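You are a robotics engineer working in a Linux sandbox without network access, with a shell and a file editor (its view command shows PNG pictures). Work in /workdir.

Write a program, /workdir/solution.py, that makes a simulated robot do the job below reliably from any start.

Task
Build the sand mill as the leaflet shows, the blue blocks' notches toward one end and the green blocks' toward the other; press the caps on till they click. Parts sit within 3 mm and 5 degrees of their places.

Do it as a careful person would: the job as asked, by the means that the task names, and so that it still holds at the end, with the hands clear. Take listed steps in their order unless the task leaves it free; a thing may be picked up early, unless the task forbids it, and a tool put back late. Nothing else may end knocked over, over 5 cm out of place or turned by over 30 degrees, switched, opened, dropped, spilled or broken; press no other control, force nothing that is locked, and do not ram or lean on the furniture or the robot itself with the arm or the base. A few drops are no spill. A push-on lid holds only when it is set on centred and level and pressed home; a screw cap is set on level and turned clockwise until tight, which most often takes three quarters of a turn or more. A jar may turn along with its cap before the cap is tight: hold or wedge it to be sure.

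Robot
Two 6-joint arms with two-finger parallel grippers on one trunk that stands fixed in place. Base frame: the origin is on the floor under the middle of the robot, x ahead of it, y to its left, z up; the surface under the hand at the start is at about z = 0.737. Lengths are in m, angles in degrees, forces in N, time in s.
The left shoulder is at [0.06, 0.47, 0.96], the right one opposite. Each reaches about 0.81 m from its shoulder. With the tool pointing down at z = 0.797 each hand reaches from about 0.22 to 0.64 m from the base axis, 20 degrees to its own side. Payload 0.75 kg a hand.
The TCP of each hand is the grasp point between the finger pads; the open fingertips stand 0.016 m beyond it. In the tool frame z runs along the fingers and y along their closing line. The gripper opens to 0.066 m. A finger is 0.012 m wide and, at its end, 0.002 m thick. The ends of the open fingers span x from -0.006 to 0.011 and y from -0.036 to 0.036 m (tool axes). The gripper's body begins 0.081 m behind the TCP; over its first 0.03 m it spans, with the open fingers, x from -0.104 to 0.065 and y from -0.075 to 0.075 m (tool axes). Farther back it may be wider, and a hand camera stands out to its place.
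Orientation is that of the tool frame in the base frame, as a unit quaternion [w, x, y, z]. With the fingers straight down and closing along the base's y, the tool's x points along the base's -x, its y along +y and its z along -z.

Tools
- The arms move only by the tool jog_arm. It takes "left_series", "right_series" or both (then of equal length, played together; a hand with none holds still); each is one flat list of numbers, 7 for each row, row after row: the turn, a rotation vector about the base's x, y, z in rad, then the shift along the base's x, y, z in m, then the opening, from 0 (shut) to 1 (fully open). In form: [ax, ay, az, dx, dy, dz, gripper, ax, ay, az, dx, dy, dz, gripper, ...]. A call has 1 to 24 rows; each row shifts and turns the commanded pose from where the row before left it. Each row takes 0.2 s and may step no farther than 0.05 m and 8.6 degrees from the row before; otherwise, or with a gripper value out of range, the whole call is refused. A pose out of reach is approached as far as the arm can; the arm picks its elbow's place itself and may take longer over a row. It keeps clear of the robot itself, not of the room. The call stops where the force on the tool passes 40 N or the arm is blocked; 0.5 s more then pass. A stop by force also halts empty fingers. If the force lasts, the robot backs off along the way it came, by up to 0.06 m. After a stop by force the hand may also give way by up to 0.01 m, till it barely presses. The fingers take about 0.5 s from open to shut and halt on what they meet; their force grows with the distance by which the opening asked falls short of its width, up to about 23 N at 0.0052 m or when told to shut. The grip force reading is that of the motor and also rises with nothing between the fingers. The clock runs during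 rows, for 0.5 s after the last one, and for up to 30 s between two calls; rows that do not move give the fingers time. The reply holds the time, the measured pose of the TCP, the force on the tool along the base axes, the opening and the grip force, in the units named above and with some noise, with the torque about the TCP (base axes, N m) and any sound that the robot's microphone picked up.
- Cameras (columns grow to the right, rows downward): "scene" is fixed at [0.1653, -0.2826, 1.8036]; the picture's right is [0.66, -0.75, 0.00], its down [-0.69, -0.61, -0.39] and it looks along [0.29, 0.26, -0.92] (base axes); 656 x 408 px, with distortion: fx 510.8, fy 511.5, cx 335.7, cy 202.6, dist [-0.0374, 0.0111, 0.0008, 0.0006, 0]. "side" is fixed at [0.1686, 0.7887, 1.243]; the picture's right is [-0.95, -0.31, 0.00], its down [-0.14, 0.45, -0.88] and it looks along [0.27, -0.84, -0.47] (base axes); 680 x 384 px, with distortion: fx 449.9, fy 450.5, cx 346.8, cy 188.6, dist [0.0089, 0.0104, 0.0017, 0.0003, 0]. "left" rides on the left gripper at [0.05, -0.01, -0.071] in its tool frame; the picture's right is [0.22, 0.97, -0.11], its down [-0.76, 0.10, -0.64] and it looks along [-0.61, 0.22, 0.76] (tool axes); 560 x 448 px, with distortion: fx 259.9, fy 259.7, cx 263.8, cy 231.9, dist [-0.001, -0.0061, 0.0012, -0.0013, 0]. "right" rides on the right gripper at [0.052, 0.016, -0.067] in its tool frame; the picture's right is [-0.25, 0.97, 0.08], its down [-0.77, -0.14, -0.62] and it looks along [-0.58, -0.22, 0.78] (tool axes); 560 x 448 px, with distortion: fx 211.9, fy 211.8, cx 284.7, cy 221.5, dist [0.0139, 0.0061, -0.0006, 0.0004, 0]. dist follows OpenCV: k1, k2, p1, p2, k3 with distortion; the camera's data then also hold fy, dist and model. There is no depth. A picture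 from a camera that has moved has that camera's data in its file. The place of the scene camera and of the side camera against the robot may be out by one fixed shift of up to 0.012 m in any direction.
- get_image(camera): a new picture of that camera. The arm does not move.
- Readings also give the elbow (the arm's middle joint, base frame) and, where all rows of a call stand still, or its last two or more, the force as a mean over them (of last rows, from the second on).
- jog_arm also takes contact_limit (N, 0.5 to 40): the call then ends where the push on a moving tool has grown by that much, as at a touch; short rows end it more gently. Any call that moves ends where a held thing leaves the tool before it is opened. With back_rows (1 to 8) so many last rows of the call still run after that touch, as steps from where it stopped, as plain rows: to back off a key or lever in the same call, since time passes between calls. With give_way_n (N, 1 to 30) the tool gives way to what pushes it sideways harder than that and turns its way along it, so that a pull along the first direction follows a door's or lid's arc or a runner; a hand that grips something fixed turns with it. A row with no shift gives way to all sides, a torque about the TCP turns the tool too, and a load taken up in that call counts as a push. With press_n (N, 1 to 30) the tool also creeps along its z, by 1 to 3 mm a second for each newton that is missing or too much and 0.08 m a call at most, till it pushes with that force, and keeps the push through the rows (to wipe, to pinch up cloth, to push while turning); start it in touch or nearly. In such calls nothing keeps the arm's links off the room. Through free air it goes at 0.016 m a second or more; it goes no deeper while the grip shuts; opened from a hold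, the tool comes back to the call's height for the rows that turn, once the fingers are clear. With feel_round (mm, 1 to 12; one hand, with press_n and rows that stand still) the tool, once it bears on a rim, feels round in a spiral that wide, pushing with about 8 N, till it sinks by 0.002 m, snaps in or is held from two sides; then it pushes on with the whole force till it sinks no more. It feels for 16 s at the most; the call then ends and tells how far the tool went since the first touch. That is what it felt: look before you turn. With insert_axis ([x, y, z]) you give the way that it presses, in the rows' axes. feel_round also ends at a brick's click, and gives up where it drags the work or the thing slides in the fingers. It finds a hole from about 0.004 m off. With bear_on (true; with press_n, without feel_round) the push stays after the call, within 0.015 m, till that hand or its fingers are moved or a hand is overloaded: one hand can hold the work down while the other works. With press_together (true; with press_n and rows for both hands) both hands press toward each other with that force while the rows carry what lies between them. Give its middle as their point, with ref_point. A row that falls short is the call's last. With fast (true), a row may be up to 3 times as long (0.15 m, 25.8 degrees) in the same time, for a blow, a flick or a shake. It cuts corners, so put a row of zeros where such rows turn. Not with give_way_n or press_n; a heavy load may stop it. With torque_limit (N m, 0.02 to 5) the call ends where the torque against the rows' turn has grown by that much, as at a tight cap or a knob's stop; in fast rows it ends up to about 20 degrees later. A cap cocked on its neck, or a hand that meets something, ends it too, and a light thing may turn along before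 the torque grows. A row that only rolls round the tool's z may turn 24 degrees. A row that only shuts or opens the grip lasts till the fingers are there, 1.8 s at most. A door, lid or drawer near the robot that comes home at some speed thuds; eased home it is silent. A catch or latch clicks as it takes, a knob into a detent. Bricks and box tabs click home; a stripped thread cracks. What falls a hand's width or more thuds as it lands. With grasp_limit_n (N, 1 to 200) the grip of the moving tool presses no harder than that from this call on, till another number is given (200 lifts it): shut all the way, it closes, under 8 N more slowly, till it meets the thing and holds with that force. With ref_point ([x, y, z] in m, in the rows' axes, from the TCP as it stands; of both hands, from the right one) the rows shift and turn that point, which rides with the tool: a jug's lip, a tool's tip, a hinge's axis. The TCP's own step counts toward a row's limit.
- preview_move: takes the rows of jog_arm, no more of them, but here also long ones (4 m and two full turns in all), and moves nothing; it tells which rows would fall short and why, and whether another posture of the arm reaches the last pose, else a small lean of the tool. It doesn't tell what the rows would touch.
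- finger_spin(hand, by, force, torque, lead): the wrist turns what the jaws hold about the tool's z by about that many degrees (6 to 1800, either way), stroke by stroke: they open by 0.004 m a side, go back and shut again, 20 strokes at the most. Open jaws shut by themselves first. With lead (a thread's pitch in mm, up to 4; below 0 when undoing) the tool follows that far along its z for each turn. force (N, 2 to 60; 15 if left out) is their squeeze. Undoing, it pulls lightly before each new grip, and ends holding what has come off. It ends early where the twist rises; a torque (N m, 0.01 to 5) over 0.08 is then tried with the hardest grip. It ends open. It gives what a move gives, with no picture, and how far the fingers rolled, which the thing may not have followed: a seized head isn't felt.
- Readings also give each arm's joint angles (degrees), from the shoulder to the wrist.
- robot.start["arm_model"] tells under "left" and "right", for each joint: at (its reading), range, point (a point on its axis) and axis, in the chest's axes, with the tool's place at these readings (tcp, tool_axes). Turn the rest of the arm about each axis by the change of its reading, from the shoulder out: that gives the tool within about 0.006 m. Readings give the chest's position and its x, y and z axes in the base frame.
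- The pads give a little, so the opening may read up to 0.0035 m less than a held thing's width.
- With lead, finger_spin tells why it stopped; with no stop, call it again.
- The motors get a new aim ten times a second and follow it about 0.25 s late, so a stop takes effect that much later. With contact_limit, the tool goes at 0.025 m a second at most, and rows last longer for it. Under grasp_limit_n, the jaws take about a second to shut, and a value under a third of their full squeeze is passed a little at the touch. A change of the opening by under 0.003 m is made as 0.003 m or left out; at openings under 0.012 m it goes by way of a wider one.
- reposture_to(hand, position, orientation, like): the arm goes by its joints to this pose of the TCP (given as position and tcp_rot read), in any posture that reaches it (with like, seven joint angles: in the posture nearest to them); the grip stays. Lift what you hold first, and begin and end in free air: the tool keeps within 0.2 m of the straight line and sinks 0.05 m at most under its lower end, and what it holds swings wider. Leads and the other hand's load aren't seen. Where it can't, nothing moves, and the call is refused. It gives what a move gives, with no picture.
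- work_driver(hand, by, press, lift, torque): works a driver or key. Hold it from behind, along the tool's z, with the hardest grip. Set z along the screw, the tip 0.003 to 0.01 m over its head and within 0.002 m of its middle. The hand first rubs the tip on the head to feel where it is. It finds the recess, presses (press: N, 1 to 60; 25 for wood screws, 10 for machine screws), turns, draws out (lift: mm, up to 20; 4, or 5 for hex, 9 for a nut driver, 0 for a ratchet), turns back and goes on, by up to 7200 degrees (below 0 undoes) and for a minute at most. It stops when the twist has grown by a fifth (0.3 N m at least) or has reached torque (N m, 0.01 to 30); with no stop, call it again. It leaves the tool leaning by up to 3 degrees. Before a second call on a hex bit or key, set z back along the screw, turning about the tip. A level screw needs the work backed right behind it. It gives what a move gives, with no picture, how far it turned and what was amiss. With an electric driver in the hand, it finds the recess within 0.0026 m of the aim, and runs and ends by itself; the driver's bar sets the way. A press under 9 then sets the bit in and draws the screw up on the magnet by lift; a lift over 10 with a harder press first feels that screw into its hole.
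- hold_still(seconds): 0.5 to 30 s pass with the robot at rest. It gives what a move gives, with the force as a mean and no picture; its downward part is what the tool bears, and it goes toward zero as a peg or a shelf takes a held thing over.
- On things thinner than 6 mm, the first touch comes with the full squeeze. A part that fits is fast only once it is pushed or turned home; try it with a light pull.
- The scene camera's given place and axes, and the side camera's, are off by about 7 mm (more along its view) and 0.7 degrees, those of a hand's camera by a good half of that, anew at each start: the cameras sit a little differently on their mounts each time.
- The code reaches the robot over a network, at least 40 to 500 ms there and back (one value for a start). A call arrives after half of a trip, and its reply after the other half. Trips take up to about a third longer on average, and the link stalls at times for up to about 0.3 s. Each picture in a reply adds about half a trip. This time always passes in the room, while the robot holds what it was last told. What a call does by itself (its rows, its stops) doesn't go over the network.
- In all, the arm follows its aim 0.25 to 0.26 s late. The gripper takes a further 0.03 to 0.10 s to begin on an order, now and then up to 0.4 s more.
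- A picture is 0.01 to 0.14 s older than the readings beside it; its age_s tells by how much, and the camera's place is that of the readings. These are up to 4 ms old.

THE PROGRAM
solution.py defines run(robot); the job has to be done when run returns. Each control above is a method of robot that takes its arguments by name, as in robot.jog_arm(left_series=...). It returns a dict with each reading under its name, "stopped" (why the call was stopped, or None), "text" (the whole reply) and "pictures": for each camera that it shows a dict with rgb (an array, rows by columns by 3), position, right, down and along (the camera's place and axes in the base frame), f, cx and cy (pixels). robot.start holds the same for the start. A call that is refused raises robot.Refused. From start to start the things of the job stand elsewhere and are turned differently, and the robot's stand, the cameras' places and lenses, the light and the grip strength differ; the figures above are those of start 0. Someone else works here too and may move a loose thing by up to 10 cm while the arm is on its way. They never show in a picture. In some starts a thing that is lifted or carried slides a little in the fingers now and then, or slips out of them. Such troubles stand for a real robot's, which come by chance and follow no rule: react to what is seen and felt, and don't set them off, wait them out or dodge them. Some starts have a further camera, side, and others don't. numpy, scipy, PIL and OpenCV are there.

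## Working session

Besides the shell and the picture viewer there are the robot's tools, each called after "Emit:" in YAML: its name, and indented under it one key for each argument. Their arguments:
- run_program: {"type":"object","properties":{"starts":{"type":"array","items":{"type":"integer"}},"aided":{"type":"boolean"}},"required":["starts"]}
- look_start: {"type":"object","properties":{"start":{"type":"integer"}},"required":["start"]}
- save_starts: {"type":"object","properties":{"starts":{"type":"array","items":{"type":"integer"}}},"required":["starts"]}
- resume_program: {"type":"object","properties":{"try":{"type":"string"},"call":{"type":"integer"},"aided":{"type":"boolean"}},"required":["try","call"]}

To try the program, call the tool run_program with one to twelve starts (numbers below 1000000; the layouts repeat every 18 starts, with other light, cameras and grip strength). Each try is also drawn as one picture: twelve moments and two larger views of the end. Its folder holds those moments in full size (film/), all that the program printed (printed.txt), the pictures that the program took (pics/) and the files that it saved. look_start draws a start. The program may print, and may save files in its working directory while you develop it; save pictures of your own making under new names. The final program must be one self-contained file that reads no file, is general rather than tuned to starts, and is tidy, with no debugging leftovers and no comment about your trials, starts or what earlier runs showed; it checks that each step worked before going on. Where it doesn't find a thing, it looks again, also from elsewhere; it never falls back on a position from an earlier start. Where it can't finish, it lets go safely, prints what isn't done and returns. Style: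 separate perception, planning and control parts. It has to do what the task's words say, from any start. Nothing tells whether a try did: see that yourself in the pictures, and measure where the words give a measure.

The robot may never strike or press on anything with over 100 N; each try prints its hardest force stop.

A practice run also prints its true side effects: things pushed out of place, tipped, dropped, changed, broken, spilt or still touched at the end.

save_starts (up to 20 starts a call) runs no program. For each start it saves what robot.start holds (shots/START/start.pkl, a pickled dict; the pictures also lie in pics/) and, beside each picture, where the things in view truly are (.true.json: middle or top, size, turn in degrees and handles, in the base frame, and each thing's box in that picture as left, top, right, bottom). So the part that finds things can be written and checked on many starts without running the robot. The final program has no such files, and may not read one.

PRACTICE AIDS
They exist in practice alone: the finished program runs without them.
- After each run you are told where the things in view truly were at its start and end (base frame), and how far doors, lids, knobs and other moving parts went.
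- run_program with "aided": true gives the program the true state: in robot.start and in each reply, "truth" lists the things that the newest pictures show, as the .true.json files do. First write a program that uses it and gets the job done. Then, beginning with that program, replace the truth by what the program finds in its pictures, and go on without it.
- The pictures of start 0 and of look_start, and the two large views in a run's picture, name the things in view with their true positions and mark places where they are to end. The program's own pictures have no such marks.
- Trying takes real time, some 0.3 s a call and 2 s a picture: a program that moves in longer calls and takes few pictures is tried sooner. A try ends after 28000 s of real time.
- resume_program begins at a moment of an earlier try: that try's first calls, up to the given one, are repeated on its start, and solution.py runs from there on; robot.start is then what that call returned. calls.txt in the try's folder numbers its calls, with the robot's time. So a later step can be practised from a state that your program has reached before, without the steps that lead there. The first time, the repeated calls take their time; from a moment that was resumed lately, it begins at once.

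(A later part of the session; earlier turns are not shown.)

View /workdir/out/a.png

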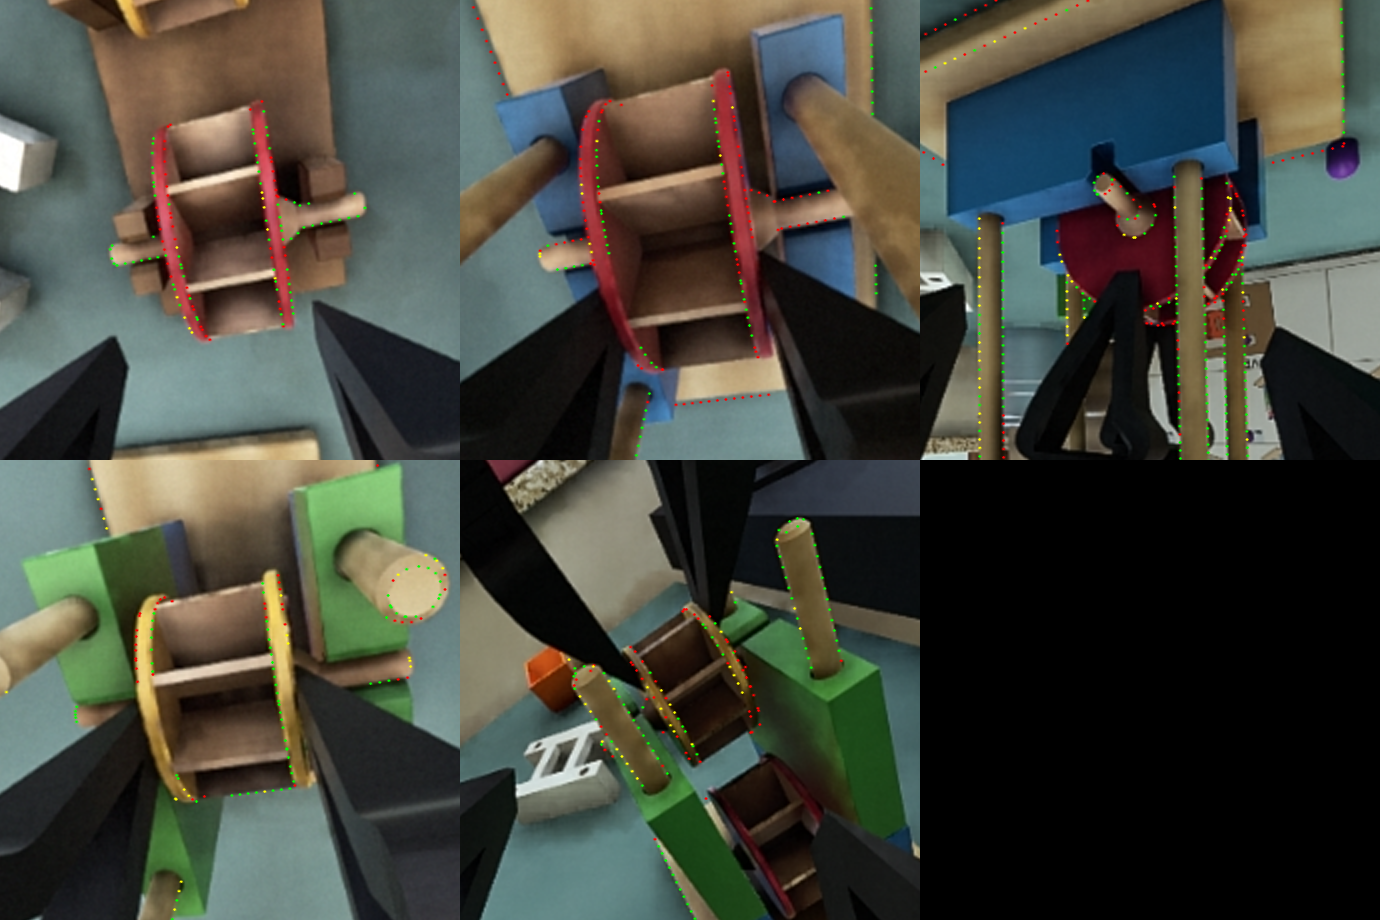

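```bash
cd /workdir && ls && wc -l src/* dev/* && cat src/10_geometry.py src/20_shapes.py src/22_kinds.py
```

```text
dev
old
out
pics
runs
shots
solution.py
src
start0
   222 src/10_geometry.py
    97 src/20_shapes.py
   141 src/22_kinds.py
    56 src/25_colours.py
   269 src/30_views.py
   115 src/40_kinematics.py
   332 src/45_world.py
   342 src/50_planning.py
   103 src/60_control.py
    94 src/70_crew.py
   150 src/75_handling.py
    35 src/80_job.py
    38 dev/armerr.py
    44 dev/armerr2.py
    36 dev/boot.py
     7 dev/build.py
    18 dev/cam.py
    27 dev/col2.py
    23 dev/col3.py
    28 dev/colours.py
    31 dev/common.py
    15 dev/ed.py
    31 dev/exp_cam.py
    41 dev/exp_fric.py
    42 dev/exp_fric2.py
    22 dev/exp_survey.py
    20 dev/fit_base.py
    42 dev/fit_fingers.py
    21 dev/fit_hand.py
    42 dev/fit_parts.py
    24 dev/fit_parts2.py
    37 dev/fit_parts3.py
    19 dev/fp0.py
    16 dev/fric.py
    85 dev/hooks.py
    49 dev/kin0.py
    22 dev/lib0.py
    39 dev/load.py
     9 dev/mkworld.py
    12 dev/mont.py
    11 dev/ov.py
     4 dev/par.sh
    51 dev/pshapes.py
     2 dev/show.py
    21 dev/svy.py
     6 dev/t_far.py
    11 dev/t_miss.py
    42 dev/t_plan.py
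    16 dev/t_red.py
    21 dev/t_reg.py
    11 dev/t_reg2.py
    31 dev/t_survey.py
    12 dev/t_tint.py
    13 dev/tw.py
  3048 total
import copy
import functools
import itertools

import cv2
import numpy as np
from scipy import ndimage
from scipy.spatial import ConvexHull
from scipy.spatial.transform import Rotation

MM = 0.001
DEG = np.pi / 180
UP = np.array([0.0, 0.0, 1.0])
HANDS = ("left", "right")
TABLE_LEVEL = 0.737    # roughly; the survey measures it


# =====================================================================================
# Geometry: poses are 4 x 4 matrices; a twist is a turn and a shift in the base's axes
# =====================================================================================

def pose(rotation=None, position=(0.0, 0.0, 0.0)):
    rotation = np.eye(3) if rotation is None else np.asarray(rotation)
    position = np.asarray(position, float)
    result = np.zeros(np.broadcast_shapes(rotation.shape[:-2], position.shape[:-1]) + (4, 4))
    result[..., :3, :3], result[..., :3, 3], result[..., 3, 3] = rotation, position, 1.0
    return result


def turn(axis, angle):
    """Rotation matrices about the x (0), y (1) or z (2) axis."""
    angle = np.asarray(angle, float)
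    i, j = (axis + 1) % 3, (axis + 2) % 3
    result = np.zeros(angle.shape + (3, 3))
    result[..., axis, axis] = 1.0
    result[..., i, i] = result[..., j, j] = np.cos(angle)
    result[..., j, i] = np.sin(angle)
    result[..., i, j] = -np.sin(angle)
    return result


def inverse(frame):
    back = np.swapaxes(frame[..., :3, :3], -1, -2)
    return pose(back, -np.einsum("...ij,...j->...i", back, frame[..., :3, 3]))


def carry(frame, points):
    """Points given in a frame (or a stack of frames), in the frame's parent."""
    return points @ np.swapaxes(frame[..., :3, :3], -1, -2) + frame[..., None, :3, 3]


def shifted(frame, offset):
    return pose(frame[..., :3, :3], frame[..., :3, 3] + offset)


def twisted(frame, twist):
    return pose(Rotation.from_rotvec(twist[..., :3]).as_matrix() @ frame[..., :3, :3],
                frame[..., :3, 3] + twist[..., 3:])


def twist_between(start, end):
    relative = end[..., :3, :3] @ np.swapaxes(start[..., :3, :3], -1, -2)
    return np.concatenate([Rotation.from_matrix(relative).as_rotvec(),
                           end[..., :3, 3] - start[..., :3, 3]], axis=-1)


def norm(vectors):
    return np.linalg.norm(vectors, axis=-1)


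def unit(vectors):
    return vectors / np.maximum(norm(vectors)[..., None], 1e-12)


def heading(frame):
    return np.arctan2(frame[..., 1, 0], frame[..., 0, 0])


def wrap(angle, period=2 * np.pi):
    return (angle + period / 2) % period - period / 2


class Solid:
    """A convex piece of one paint, given by its corners in mm."""

    def __init__(self, corners, paint):
        points = np.asarray(corners, float) * MM
        hull = ConvexHull(points)
        self.paint = paint
        self.corners = points[hull.vertices]
        self.planes = hull.equations[np.unique(hull.equations.round(6), axis=0, return_index=True)[1]]
        self.low, self.high = points.min(0), points.max(0)
        self.centre = (self.low + self.high) / 2
        self.radius = norm(points - self.centre).max()
        facet, side = np.nonzero(hull.neighbors > np.arange(len(hull.simplices))[:, None])
        normals = hull.equations[np.stack([facet, hull.neighbors[facet, side]], 1), :3]
        ends = np.stack([hull.simplices[facet, (side + k) % 3] for k in (1, 2)], 1)
        bent = np.sum(normals[:, 0] * normals[:, 1], 1) < 0.99999
        self.edges, self.edge_normals = points[ends[bent]], normals[bent]

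    def hit(self, origin, rays):
        """Where unit rays enter the solid: their indices, distances and the faces' normals."""
        to_centre = self.centre - origin
        near = np.nonzero(to_centre @ to_centre - (rays @ to_centre) ** 2 < self.radius ** 2)[0]
        slope = rays[near] @ self.planes[:, :3].T
        slope[slope == 0] = 1e-12
        crossing = -(self.planes[:, :3] @ origin + self.planes[:, 3]) / slope
        entries = np.where(slope < 0, crossing, -np.inf)
        entry = entries.max(1)
        met = (entry > 0) & (entry < np.where(slope > 0, crossing, np.inf).min(1))
        return near[met], entry[met], self.planes[entries[met].argmax(1), :3]


def box(xs, ys, zs, paint):
    return Solid(list(itertools.product(xs, ys, zs)), paint)


def prism(outline, ys, paint):
    return Solid([(x, y, z) for x, z in outline for y in ys], paint)


def lathe(profile, paint, at=(0, 0, 0), axis=2, sides=24):
    """A turned piece from (radius, height) pairs."""
    angles = np.arange(sides) * 2 * np.pi / sides
    points = np.array([(r * np.cos(a), r * np.sin(a), h) for r, h in profile for a in angles])
    return Solid(np.roll(points, axis - 2, axis=1) + at, paint)


class Shape:
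    """Solids that make up one rigid thing."""

    CELL = 2 * MM
    RANGE = 50 * MM

    def __init__(self, solids, spacing=7 * MM):
        self.solids, self.spacing = solids, spacing
        self.corners = np.vstack([solid.corners for solid in solids])
        self.low, self.high = self.corners.min(0), self.corners.max(0)
        self.centre = (self.low + self.high) / 2
        self.outline = np.array(list(itertools.product(*zip(self.low, self.high))))

    def field(self):
        """A grid of the distances to the surface, negative inside, good up to RANGE."""
        ticks = [np.arange(low - self.RANGE, high + self.RANGE + self.CELL, self.CELL, dtype=np.float32)
                 for low, high in zip(self.low, self.high)]
        x, y, z = axes = np.meshgrid(*ticks, indexing="ij", sparse=True)
        field = np.full([len(tick) for tick in ticks], self.RANGE, np.float32)
        for solid in self.solids:
            beyond = np.sqrt(sum(np.maximum(np.maximum(low - axis, axis - high), 0) ** 2
                                 for axis, low, high in zip(axes, solid.low.tolist(), solid.high.tolist())))
            faces = functools.reduce(np.maximum, (a * x + b * y + (c * z + d) for a, b, c, d in solid.planes.tolist()))
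            field = np.minimum(field, np.where(faces > 0, np.maximum(faces, beyond), faces))
        return field

    def distance(self, points):
        cells = np.moveaxis((points - (self.low - self.RANGE)) / self.CELL, -1, 0)
        result = self.field.take(np.ravel_multi_index((cells + 0.5).astype(int), self.field.shape, mode="clip"))
        close = abs(result) < 6 * self.CELL
        result[close] = ndimage.map_coordinates(self.field, cells[:, close], order=1)
        return result

    def skin(self):
        """Points spread over the surface, corners and edges first."""
        edges = np.vstack([solid.edges for solid in self.solids])
        faces = np.argwhere(abs(self.field) <= self.CELL / 2) * self.CELL + self.low - self.RANGE
        points = np.vstack([self.corners, np.linspace(edges[:, 0], edges[:, 1], 30).reshape(-1, 3), faces])
        points = points[self.distance(points) > -self.CELL]
        return points[np.unique(np.floor(points / self.spacing), axis=0, return_index=True)[1]]


class Numbers:
    """Numbers that a fit may change."""

    def __init__(self, *values):
        self.values = np.array(values, float)
        self.freedom = len(values)

    def nudge(self, step):
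        self.values = self.values + step


class Posed:
    """Something with a pose that a fit may change."""

    freedom = 6

    def __init__(self, frame):
        self.frame = frame

    def nudge(self, step):
        self.frame = twisted(self.frame, step)


class Body(Posed):
    """A shape at a pose, in a size that it may share with others."""

    def __init__(self, shape, frame, size=Numbers(1.0)):
        super().__init__(frame)
        self.shape, self.size = shape, size

    @property
    def scale(self):
        return self.size.values[0]

    @property
    def middle(self):
        return self.place(self.shape.centre[None])[..., 0, :]

    def place(self, points):
        return carry(self.frame, points * self.scale)

    def distance(self, points):
        return self.scale * self.shape.distance((points - self.frame[:3, 3]) @ (self.frame[:3, :3] / self.scale))

    def rough_distance(self, points):
        local = (points - self.frame[:3, 3]) @ self.frame[:3, :3]
        return norm(local - local.clip(self.shape.low * self.scale, self.shape.high * self.scale))

    def at(self, frame):
        return Body(self.shape, frame, self.size)


# =====================================================================================
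# Models: the parts of the kit at their nominal size, and the robot's hand (mm)
# =====================================================================================

BLUE, GREEN, PURPLE, RED, YELLOW, ORANGE, WHITE, WOOD, BROWN, BLACK, HOLE, TABLE, OTHER = range(13)
SIGNS = (-1, 1)
POST_X, POST_Y, POST_TOP = 46, 36, 191.5
PLATE_TOP, BLUE_HEIGHT, GREEN_HEIGHT, BRIDGE_HEIGHT = 16, 52, 78, 36
NOTCH_X, NOTCH_DEPTH, AXLE_RADIUS, SPIGOT = 16, 12, 4, 10
REST_SLOTS = (-45.3, 50.8)
POSTS = [(a * POST_X, b * POST_Y) for a in SIGNS for b in SIGNS]


def hole(x, y, height):
    return lathe([(5.6, -0.02), (5.6, height + 0.02)], HOLE, (x, y, 0))


def base_shape():
    post = [(5, PLATE_TOP), (5, POST_TOP - 2.5), (3.6, POST_TOP)]
    return Shape([box((-100, 100), (-65, 65), (0, PLATE_TOP), WOOD)]
                 + [lathe(post, WOOD, (x, y, 0), sides=16) for x, y in POSTS], 10 * MM)


def block_shape(height, paint):
    solids = [box((NOTCH_X - 4.6, NOTCH_X + 4.6), (-10, 10), (0, height - NOTCH_DEPTH), paint)]
    for sign in SIGNS:
        end, wall, mouth = sign * 62.5, NOTCH_X + sign * 4.6, NOTCH_X + sign * 7.6
        solids.append(prism([(end, 0), (end, height), (mouth, height), (wall, height - 3), (wall, 0)], (-10, 10), paint))
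        solids.append(hole(sign * POST_X, 0, height))
    return Shape(solids)


def wheel_shape(radius, paint):
    solids = [lathe([(radius - 2, -14), (radius - 2, 14)], OTHER, axis=1)]
    for sign in SIGNS:
        solids += [lathe([(radius, sign * 14), (radius, sign * 18)], paint, axis=1, sides=48),
                   lathe([(9.2, sign * 18), (5.2, sign * 25)], WOOD, axis=1, sides=16),
                   lathe([(AXLE_RADIUS, sign * 25), (AXLE_RADIUS, sign * 48)], WOOD, axis=1, sides=16)]
    return Shape(solids)


def bridge_shape():
    solids = [hole(x, y, BRIDGE_HEIGHT) for x, y in POSTS]
    for sign in SIGNS:
        solids += [box((-62.5, 62.5), (sign * 26, sign * 46), (0, BRIDGE_HEIGHT), WHITE),
                   box((sign * 16, sign * 28), (-26, 26), (BRIDGE_HEIGHT - 10, BRIDGE_HEIGHT), WHITE)]
    return Shape(solids)


def hopper_shape():
    solids = [box((-14, 14), (-24, 24), (0, SPIGOT), ORANGE)]
    rims = [(x - 4 * inner, 27.5 - 3 * inner, z) for x, z in ((21, SPIGOT), (48, 56.3)) for inner in (0, 1)]
    for sign in SIGNS:
        solids += [Solid([(either * x, sign * y, z) for x, y, z in rims for either in SIGNS], ORANGE),
                   Solid([(sign * x, either * y, z) for x, y, z in rims for either in SIGNS], ORANGE)]
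    return Shape(solids)


def cap_shape():
    return Shape([lathe([(9, 0), (9, 12.5), (7, 16.3), (3.5, 18.2)], PURPLE)], 5 * MM)


def rest_shape():
    solids = [box((-90, 90), (-46, 46), (0, 8), BROWN)]
    for x, sign in itertools.product(REST_SLOTS, SIGNS):
        ys = (sign * 30, sign * 42)
        solids += [box((x - 16, x - 4.6), ys, (8, 58), BROWN), box((x - 4.6, x + 4.6), ys, (8, 48), BROWN),
                   box((x + 4.6, x + 16), ys, (8, 58), BROWN)]
    return Shape(solids)


def finger_shape(sign):
    """In the tool's frame, when shut."""
    def piece(outline, outer, paint):
        return Solid([(x, sign * y, z) for x, z in outline for y in (0.1 * (15 - z), outer(z))], paint)

    return Shape([
        piece([(7.8, 16.05), (-1.9, 16.05), (18.3, -36), (-20.8, -36)], lambda z: 2.47 + 0.433 * (15 - z), BLACK),
        piece([(18, -36), (26, -46), (26, -54), (17, -81), (-22, -81), (-28, -52), (-21, -36)],
              lambda z: 24.6 if z > -40 else 28, OTHER)], 5 * MM)


WORK_SPACE = Shape([box((-135, 135), (-80, 80), (0, 20), OTHER)])
FINGERS = [finger_shape(sign) for sign in SIGNS]
PALM = Shape([
    Solid([(a * x, b * y, z) for x, y, z in ((19, 75, -81), (22, 75, -103), (24, 25, -81), (31, 25, -103))
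           for a in SIGNS for b in SIGNS], OTHER),
    prism([(-93, -96), (-105, -116), (-66, -138), (-54, -116)], (-23, 23), OTHER),
    box((-66, -20), (-16, 16), (-132, -113), OTHER),
    box((-32, 32), (-32, 32), (-220, -103), OTHER)], 9 * MM)
CAMERA = Shape([box((-10, 10), (-10, 10), (-17, 2), OTHER)])
FOREARM = Shape([box((-28, 28), (-34, 34), (-30, 320), OTHER)], 25 * MM)
UPPER_ARM = Shape([prism([(-30, 0), (30, 0), (-30, 320), (80, 320)], (-36, 36), OTHER)], 40 * MM)
FULL_OPENING = 66 * MM
PINCH = np.array([3, 0, 10]) * MM


# =====================================================================================
# Models: how each kind of part may stand, be held and be seated
# =====================================================================================

class Grasp:
    """The fingers pinch a spot (mm) across the part's y, or across a bearing from that.

    The tool is pitched from straight down toward x. It may come leaning sideways; the part then tips into line with it.
    """

    def __init__(self, spot, width, pitch, flipped, bearing=0, lean=0, cost=0.0):
        self.spot, self.width, self.lean = np.array(spot) * MM, width * MM, lean * DEG
        self.axes = turn(2, bearing * DEG)
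        self.rotation = turn(1, (180 - pitch) * DEG) @ turn(2, np.pi * flipped)
        self.cost = cost + (pitch / 70) ** 2 + abs(lean) / 4

    def tool(self, scale, coming=False):
        """The tool's pose in the part's frame."""
        rotation = self.axes @ turn(0, self.lean * coming) @ self.rotation
        return pose(rotation, self.spot * scale - rotation @ PINCH)

    def opening(self, scale):
        return min(self.width * scale + (14 + 20 * abs(self.lean)) * MM, FULL_OPENING)


def fan(spot, width, pitches, **details):
    return [Grasp(spot, width, pitch, flipped, **details) for pitch in pitches for flipped in (0, 1)]


def block_grasps(height):
    grasps = []
    for depth, shallow in ((16, 0.0), (8, 0.8)):
        grasps += fan((0, 0, height - depth), 20, (-45, -30, -15, 0, 15, 30, 45), cost=shallow)
        for sign, x in itertools.product(SIGNS, (32, 48)):
            pitches = sign * np.array([0, 15, 30, 40, 48, 56, 65])
            grasps += fan((-sign * x, 0, height - depth), 20, pitches, cost=shallow + (x / 45) ** 2)
    for (x, pitch), lean in itertools.product(((0, 0), (0, -25), (0, 25), (48, -40), (-48, 40)), (-40, -30, -15, 15, 30, 40)):
        grasps += fan((x, 0, height - 16), 20, (pitch,), lean=lean, cost=(x / 45) ** 2)
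    return grasps


def bridge_grasps():
    grasps = fan((0, POST_Y, 22), 20, (-20, -10, 0, 10, 20))
    for sign in SIGNS:
        grasps += fan((-sign * 42, POST_Y, 22), 20, sign * np.array([0, 15, 30, 45, 60]), cost=1.0)
    return grasps + fan((22, 0, 29), 12, (-30, -15, 0, 15, 30), bearing=90, cost=0.5)


def wheel_grasps(radius):
    return [Grasp((0, 0, radius), 36, pitch, 0) for pitch in range(-30, 31, 6)]


def hopper_grasps():
    return (fan((0, 0, 42), 55, range(-45, 46, 15))
            + fan((0, 26, 42), 3, range(-45, 46, 15), cost=1.0))


def spins(axis, count):
    return pose(turn(axis, np.arange(count) * 2 * np.pi / count))


class Kind:
    """A kind of part. Symmetries map it onto itself; stances are the ways it rests over the table's origin."""

    def __init__(self, name, shape, paint, count, symmetries, grasps, height=0, tumbles=()):
        self.name, self.shape, self.paint, self.count = name, shape, paint, count
        self.symmetries, self.grasps = symmetries, grasps
        self.stances = [pose(None, height * MM * UP)]
        for axis, angle in tumbles:
            rotation = turn(axis, angle * DEG)
            self.stances.append(pose(rotation, -(shape.corners @ rotation[2]).min() * UP))

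    def yaws(self, stance, step):
        """The different turns that the part can have in a stance, by steps of so many degrees."""
        upward = self.stances[stance][2, :3]
        repeats = np.sum(upward @ self.symmetries[:, :3, :3] @ upward > 0.9999)
        return np.arange(0, 360 / repeats, step) * DEG

    def coat(self):
        """Some points just under the surface where that has the part's own colour."""
        coloured = Shape([solid for solid in self.shape.solids if solid.paint == self.paint])
        points = np.argwhere(abs(coloured.field + 2 * MM) <= 1.01 * MM) * coloured.CELL + coloured.low - coloured.RANGE
        return np.random.default_rng(0).permutation(points)[:200]


WHEEL_SPINS = (spins(1, 72)[:, None] @ spins(2, 2)).reshape(-1, 4, 4)
BLOCK_TUMBLES = ((0, 90), (0, -90), (0, 180), (1, 90), (1, -90))
BASE = Kind("base", base_shape(), WOOD, 1, spins(2, 2), [
    grasp for x, y in POSTS for bearing in range(0, 360, 20)
    for grasp in fan((x, y, 45), 10, (45, 60), bearing=bearing)])
BLUE_BLOCK = Kind("blue block", block_shape(BLUE_HEIGHT, BLUE), BLUE, 2, spins(2, 1),
                  block_grasps(BLUE_HEIGHT), tumbles=BLOCK_TUMBLES)
GREEN_BLOCK = Kind("green block", block_shape(GREEN_HEIGHT, GREEN), GREEN, 2, spins(2, 1),
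                   block_grasps(GREEN_HEIGHT), tumbles=BLOCK_TUMBLES)
RED_WHEEL = Kind("red wheel", wheel_shape(40, RED), RED, 1, WHEEL_SPINS,
                 wheel_grasps(31), 52, ((0, 0), (0, 40)))
YELLOW_WHEEL = Kind("yellow wheel", wheel_shape(30, YELLOW), YELLOW, 1, WHEEL_SPINS,
                    wheel_grasps(21), 52, ((0, 0), (0, 41)))
BRIDGE = Kind("bridge", bridge_shape(), WHITE, 1, spins(2, 2), bridge_grasps(), tumbles=((0, 90), (1, 90), (0, 180)))
CAP = Kind("cap", cap_shape(), PURPLE, 4, spins(2, 36), fan((0, 0, 9.5), 18, (0, 15, 30, 40, 45, 50, 65)),
           tumbles=((1, 90), (0, 180)))
HOPPER = Kind("hopper", hopper_shape(), ORANGE, 1, spins(2, 2), hopper_grasps(), tumbles=((0, 90), (1, 60), (0, 180)))
WHEEL_REST = Kind("wheel rest", rest_shape(), BROWN, 1, spins(2, 1), [])
WHEELS, BLOCKS = (RED_WHEEL, YELLOW_WHEEL), (BLUE_BLOCK, GREEN_BLOCK)
KINDS = (BASE, BLUE_BLOCK, GREEN_BLOCK, BRIDGE, HOPPER, WHEEL_REST, RED_WHEEL, YELLOW_WHEEL, CAP)


class Seat:
    """A part's place in the frame of the mill's base, and the height at which it first meets the mill (mm)."""

    def __init__(self, kind, position, entry, yaw=0):
        self.kind, self.position, self.yaw = kind, np.array(position) * MM, yaw * DEG
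        self.travel = (entry - position[2]) * MM
        self.rise = (POST_TOP + (28 if kind in WHEELS else 18) - position[2]) * MM

    def pose(self, scale):
        return pose(turn(2, self.yaw), self.position * scale)


BLUE_TOP = PLATE_TOP + BLUE_HEIGHT
GREEN_TOP = BLUE_TOP + GREEN_HEIGHT
BRIDGE_TOP = GREEN_TOP + BRIDGE_HEIGHT
LEAFLET = (
    [Seat(BLUE_BLOCK, (0, sign * POST_Y, PLATE_TOP), POST_TOP) for sign in SIGNS]
    + [Seat(RED_WHEEL, (NOTCH_X, 0, BLUE_TOP - NOTCH_DEPTH + AXLE_RADIUS), BLUE_TOP + AXLE_RADIUS)]
    + [Seat(GREEN_BLOCK, (0, sign * POST_Y, BLUE_TOP), POST_TOP, 180) for sign in SIGNS]
    + [Seat(YELLOW_WHEEL, (-NOTCH_X, 0, GREEN_TOP - NOTCH_DEPTH + AXLE_RADIUS), GREEN_TOP + AXLE_RADIUS),
       Seat(BRIDGE, (0, 0, GREEN_TOP), POST_TOP)]
    + [Seat(CAP, (x, y, BRIDGE_TOP), POST_TOP) for x, y in POSTS]
    + [Seat(HOPPER, (0, 0, BRIDGE_TOP - SPIGOT), BRIDGE_TOP)])


class Part(Body):
    """A part is in one of its stances on the table, at its seat in the mill, or held."""

    def __init__(self, kind, frame, size, stance=0):
        super().__init__(kind.shape, frame, size)
        self.kind, self.stance, self.seat = kind, stance, None
```

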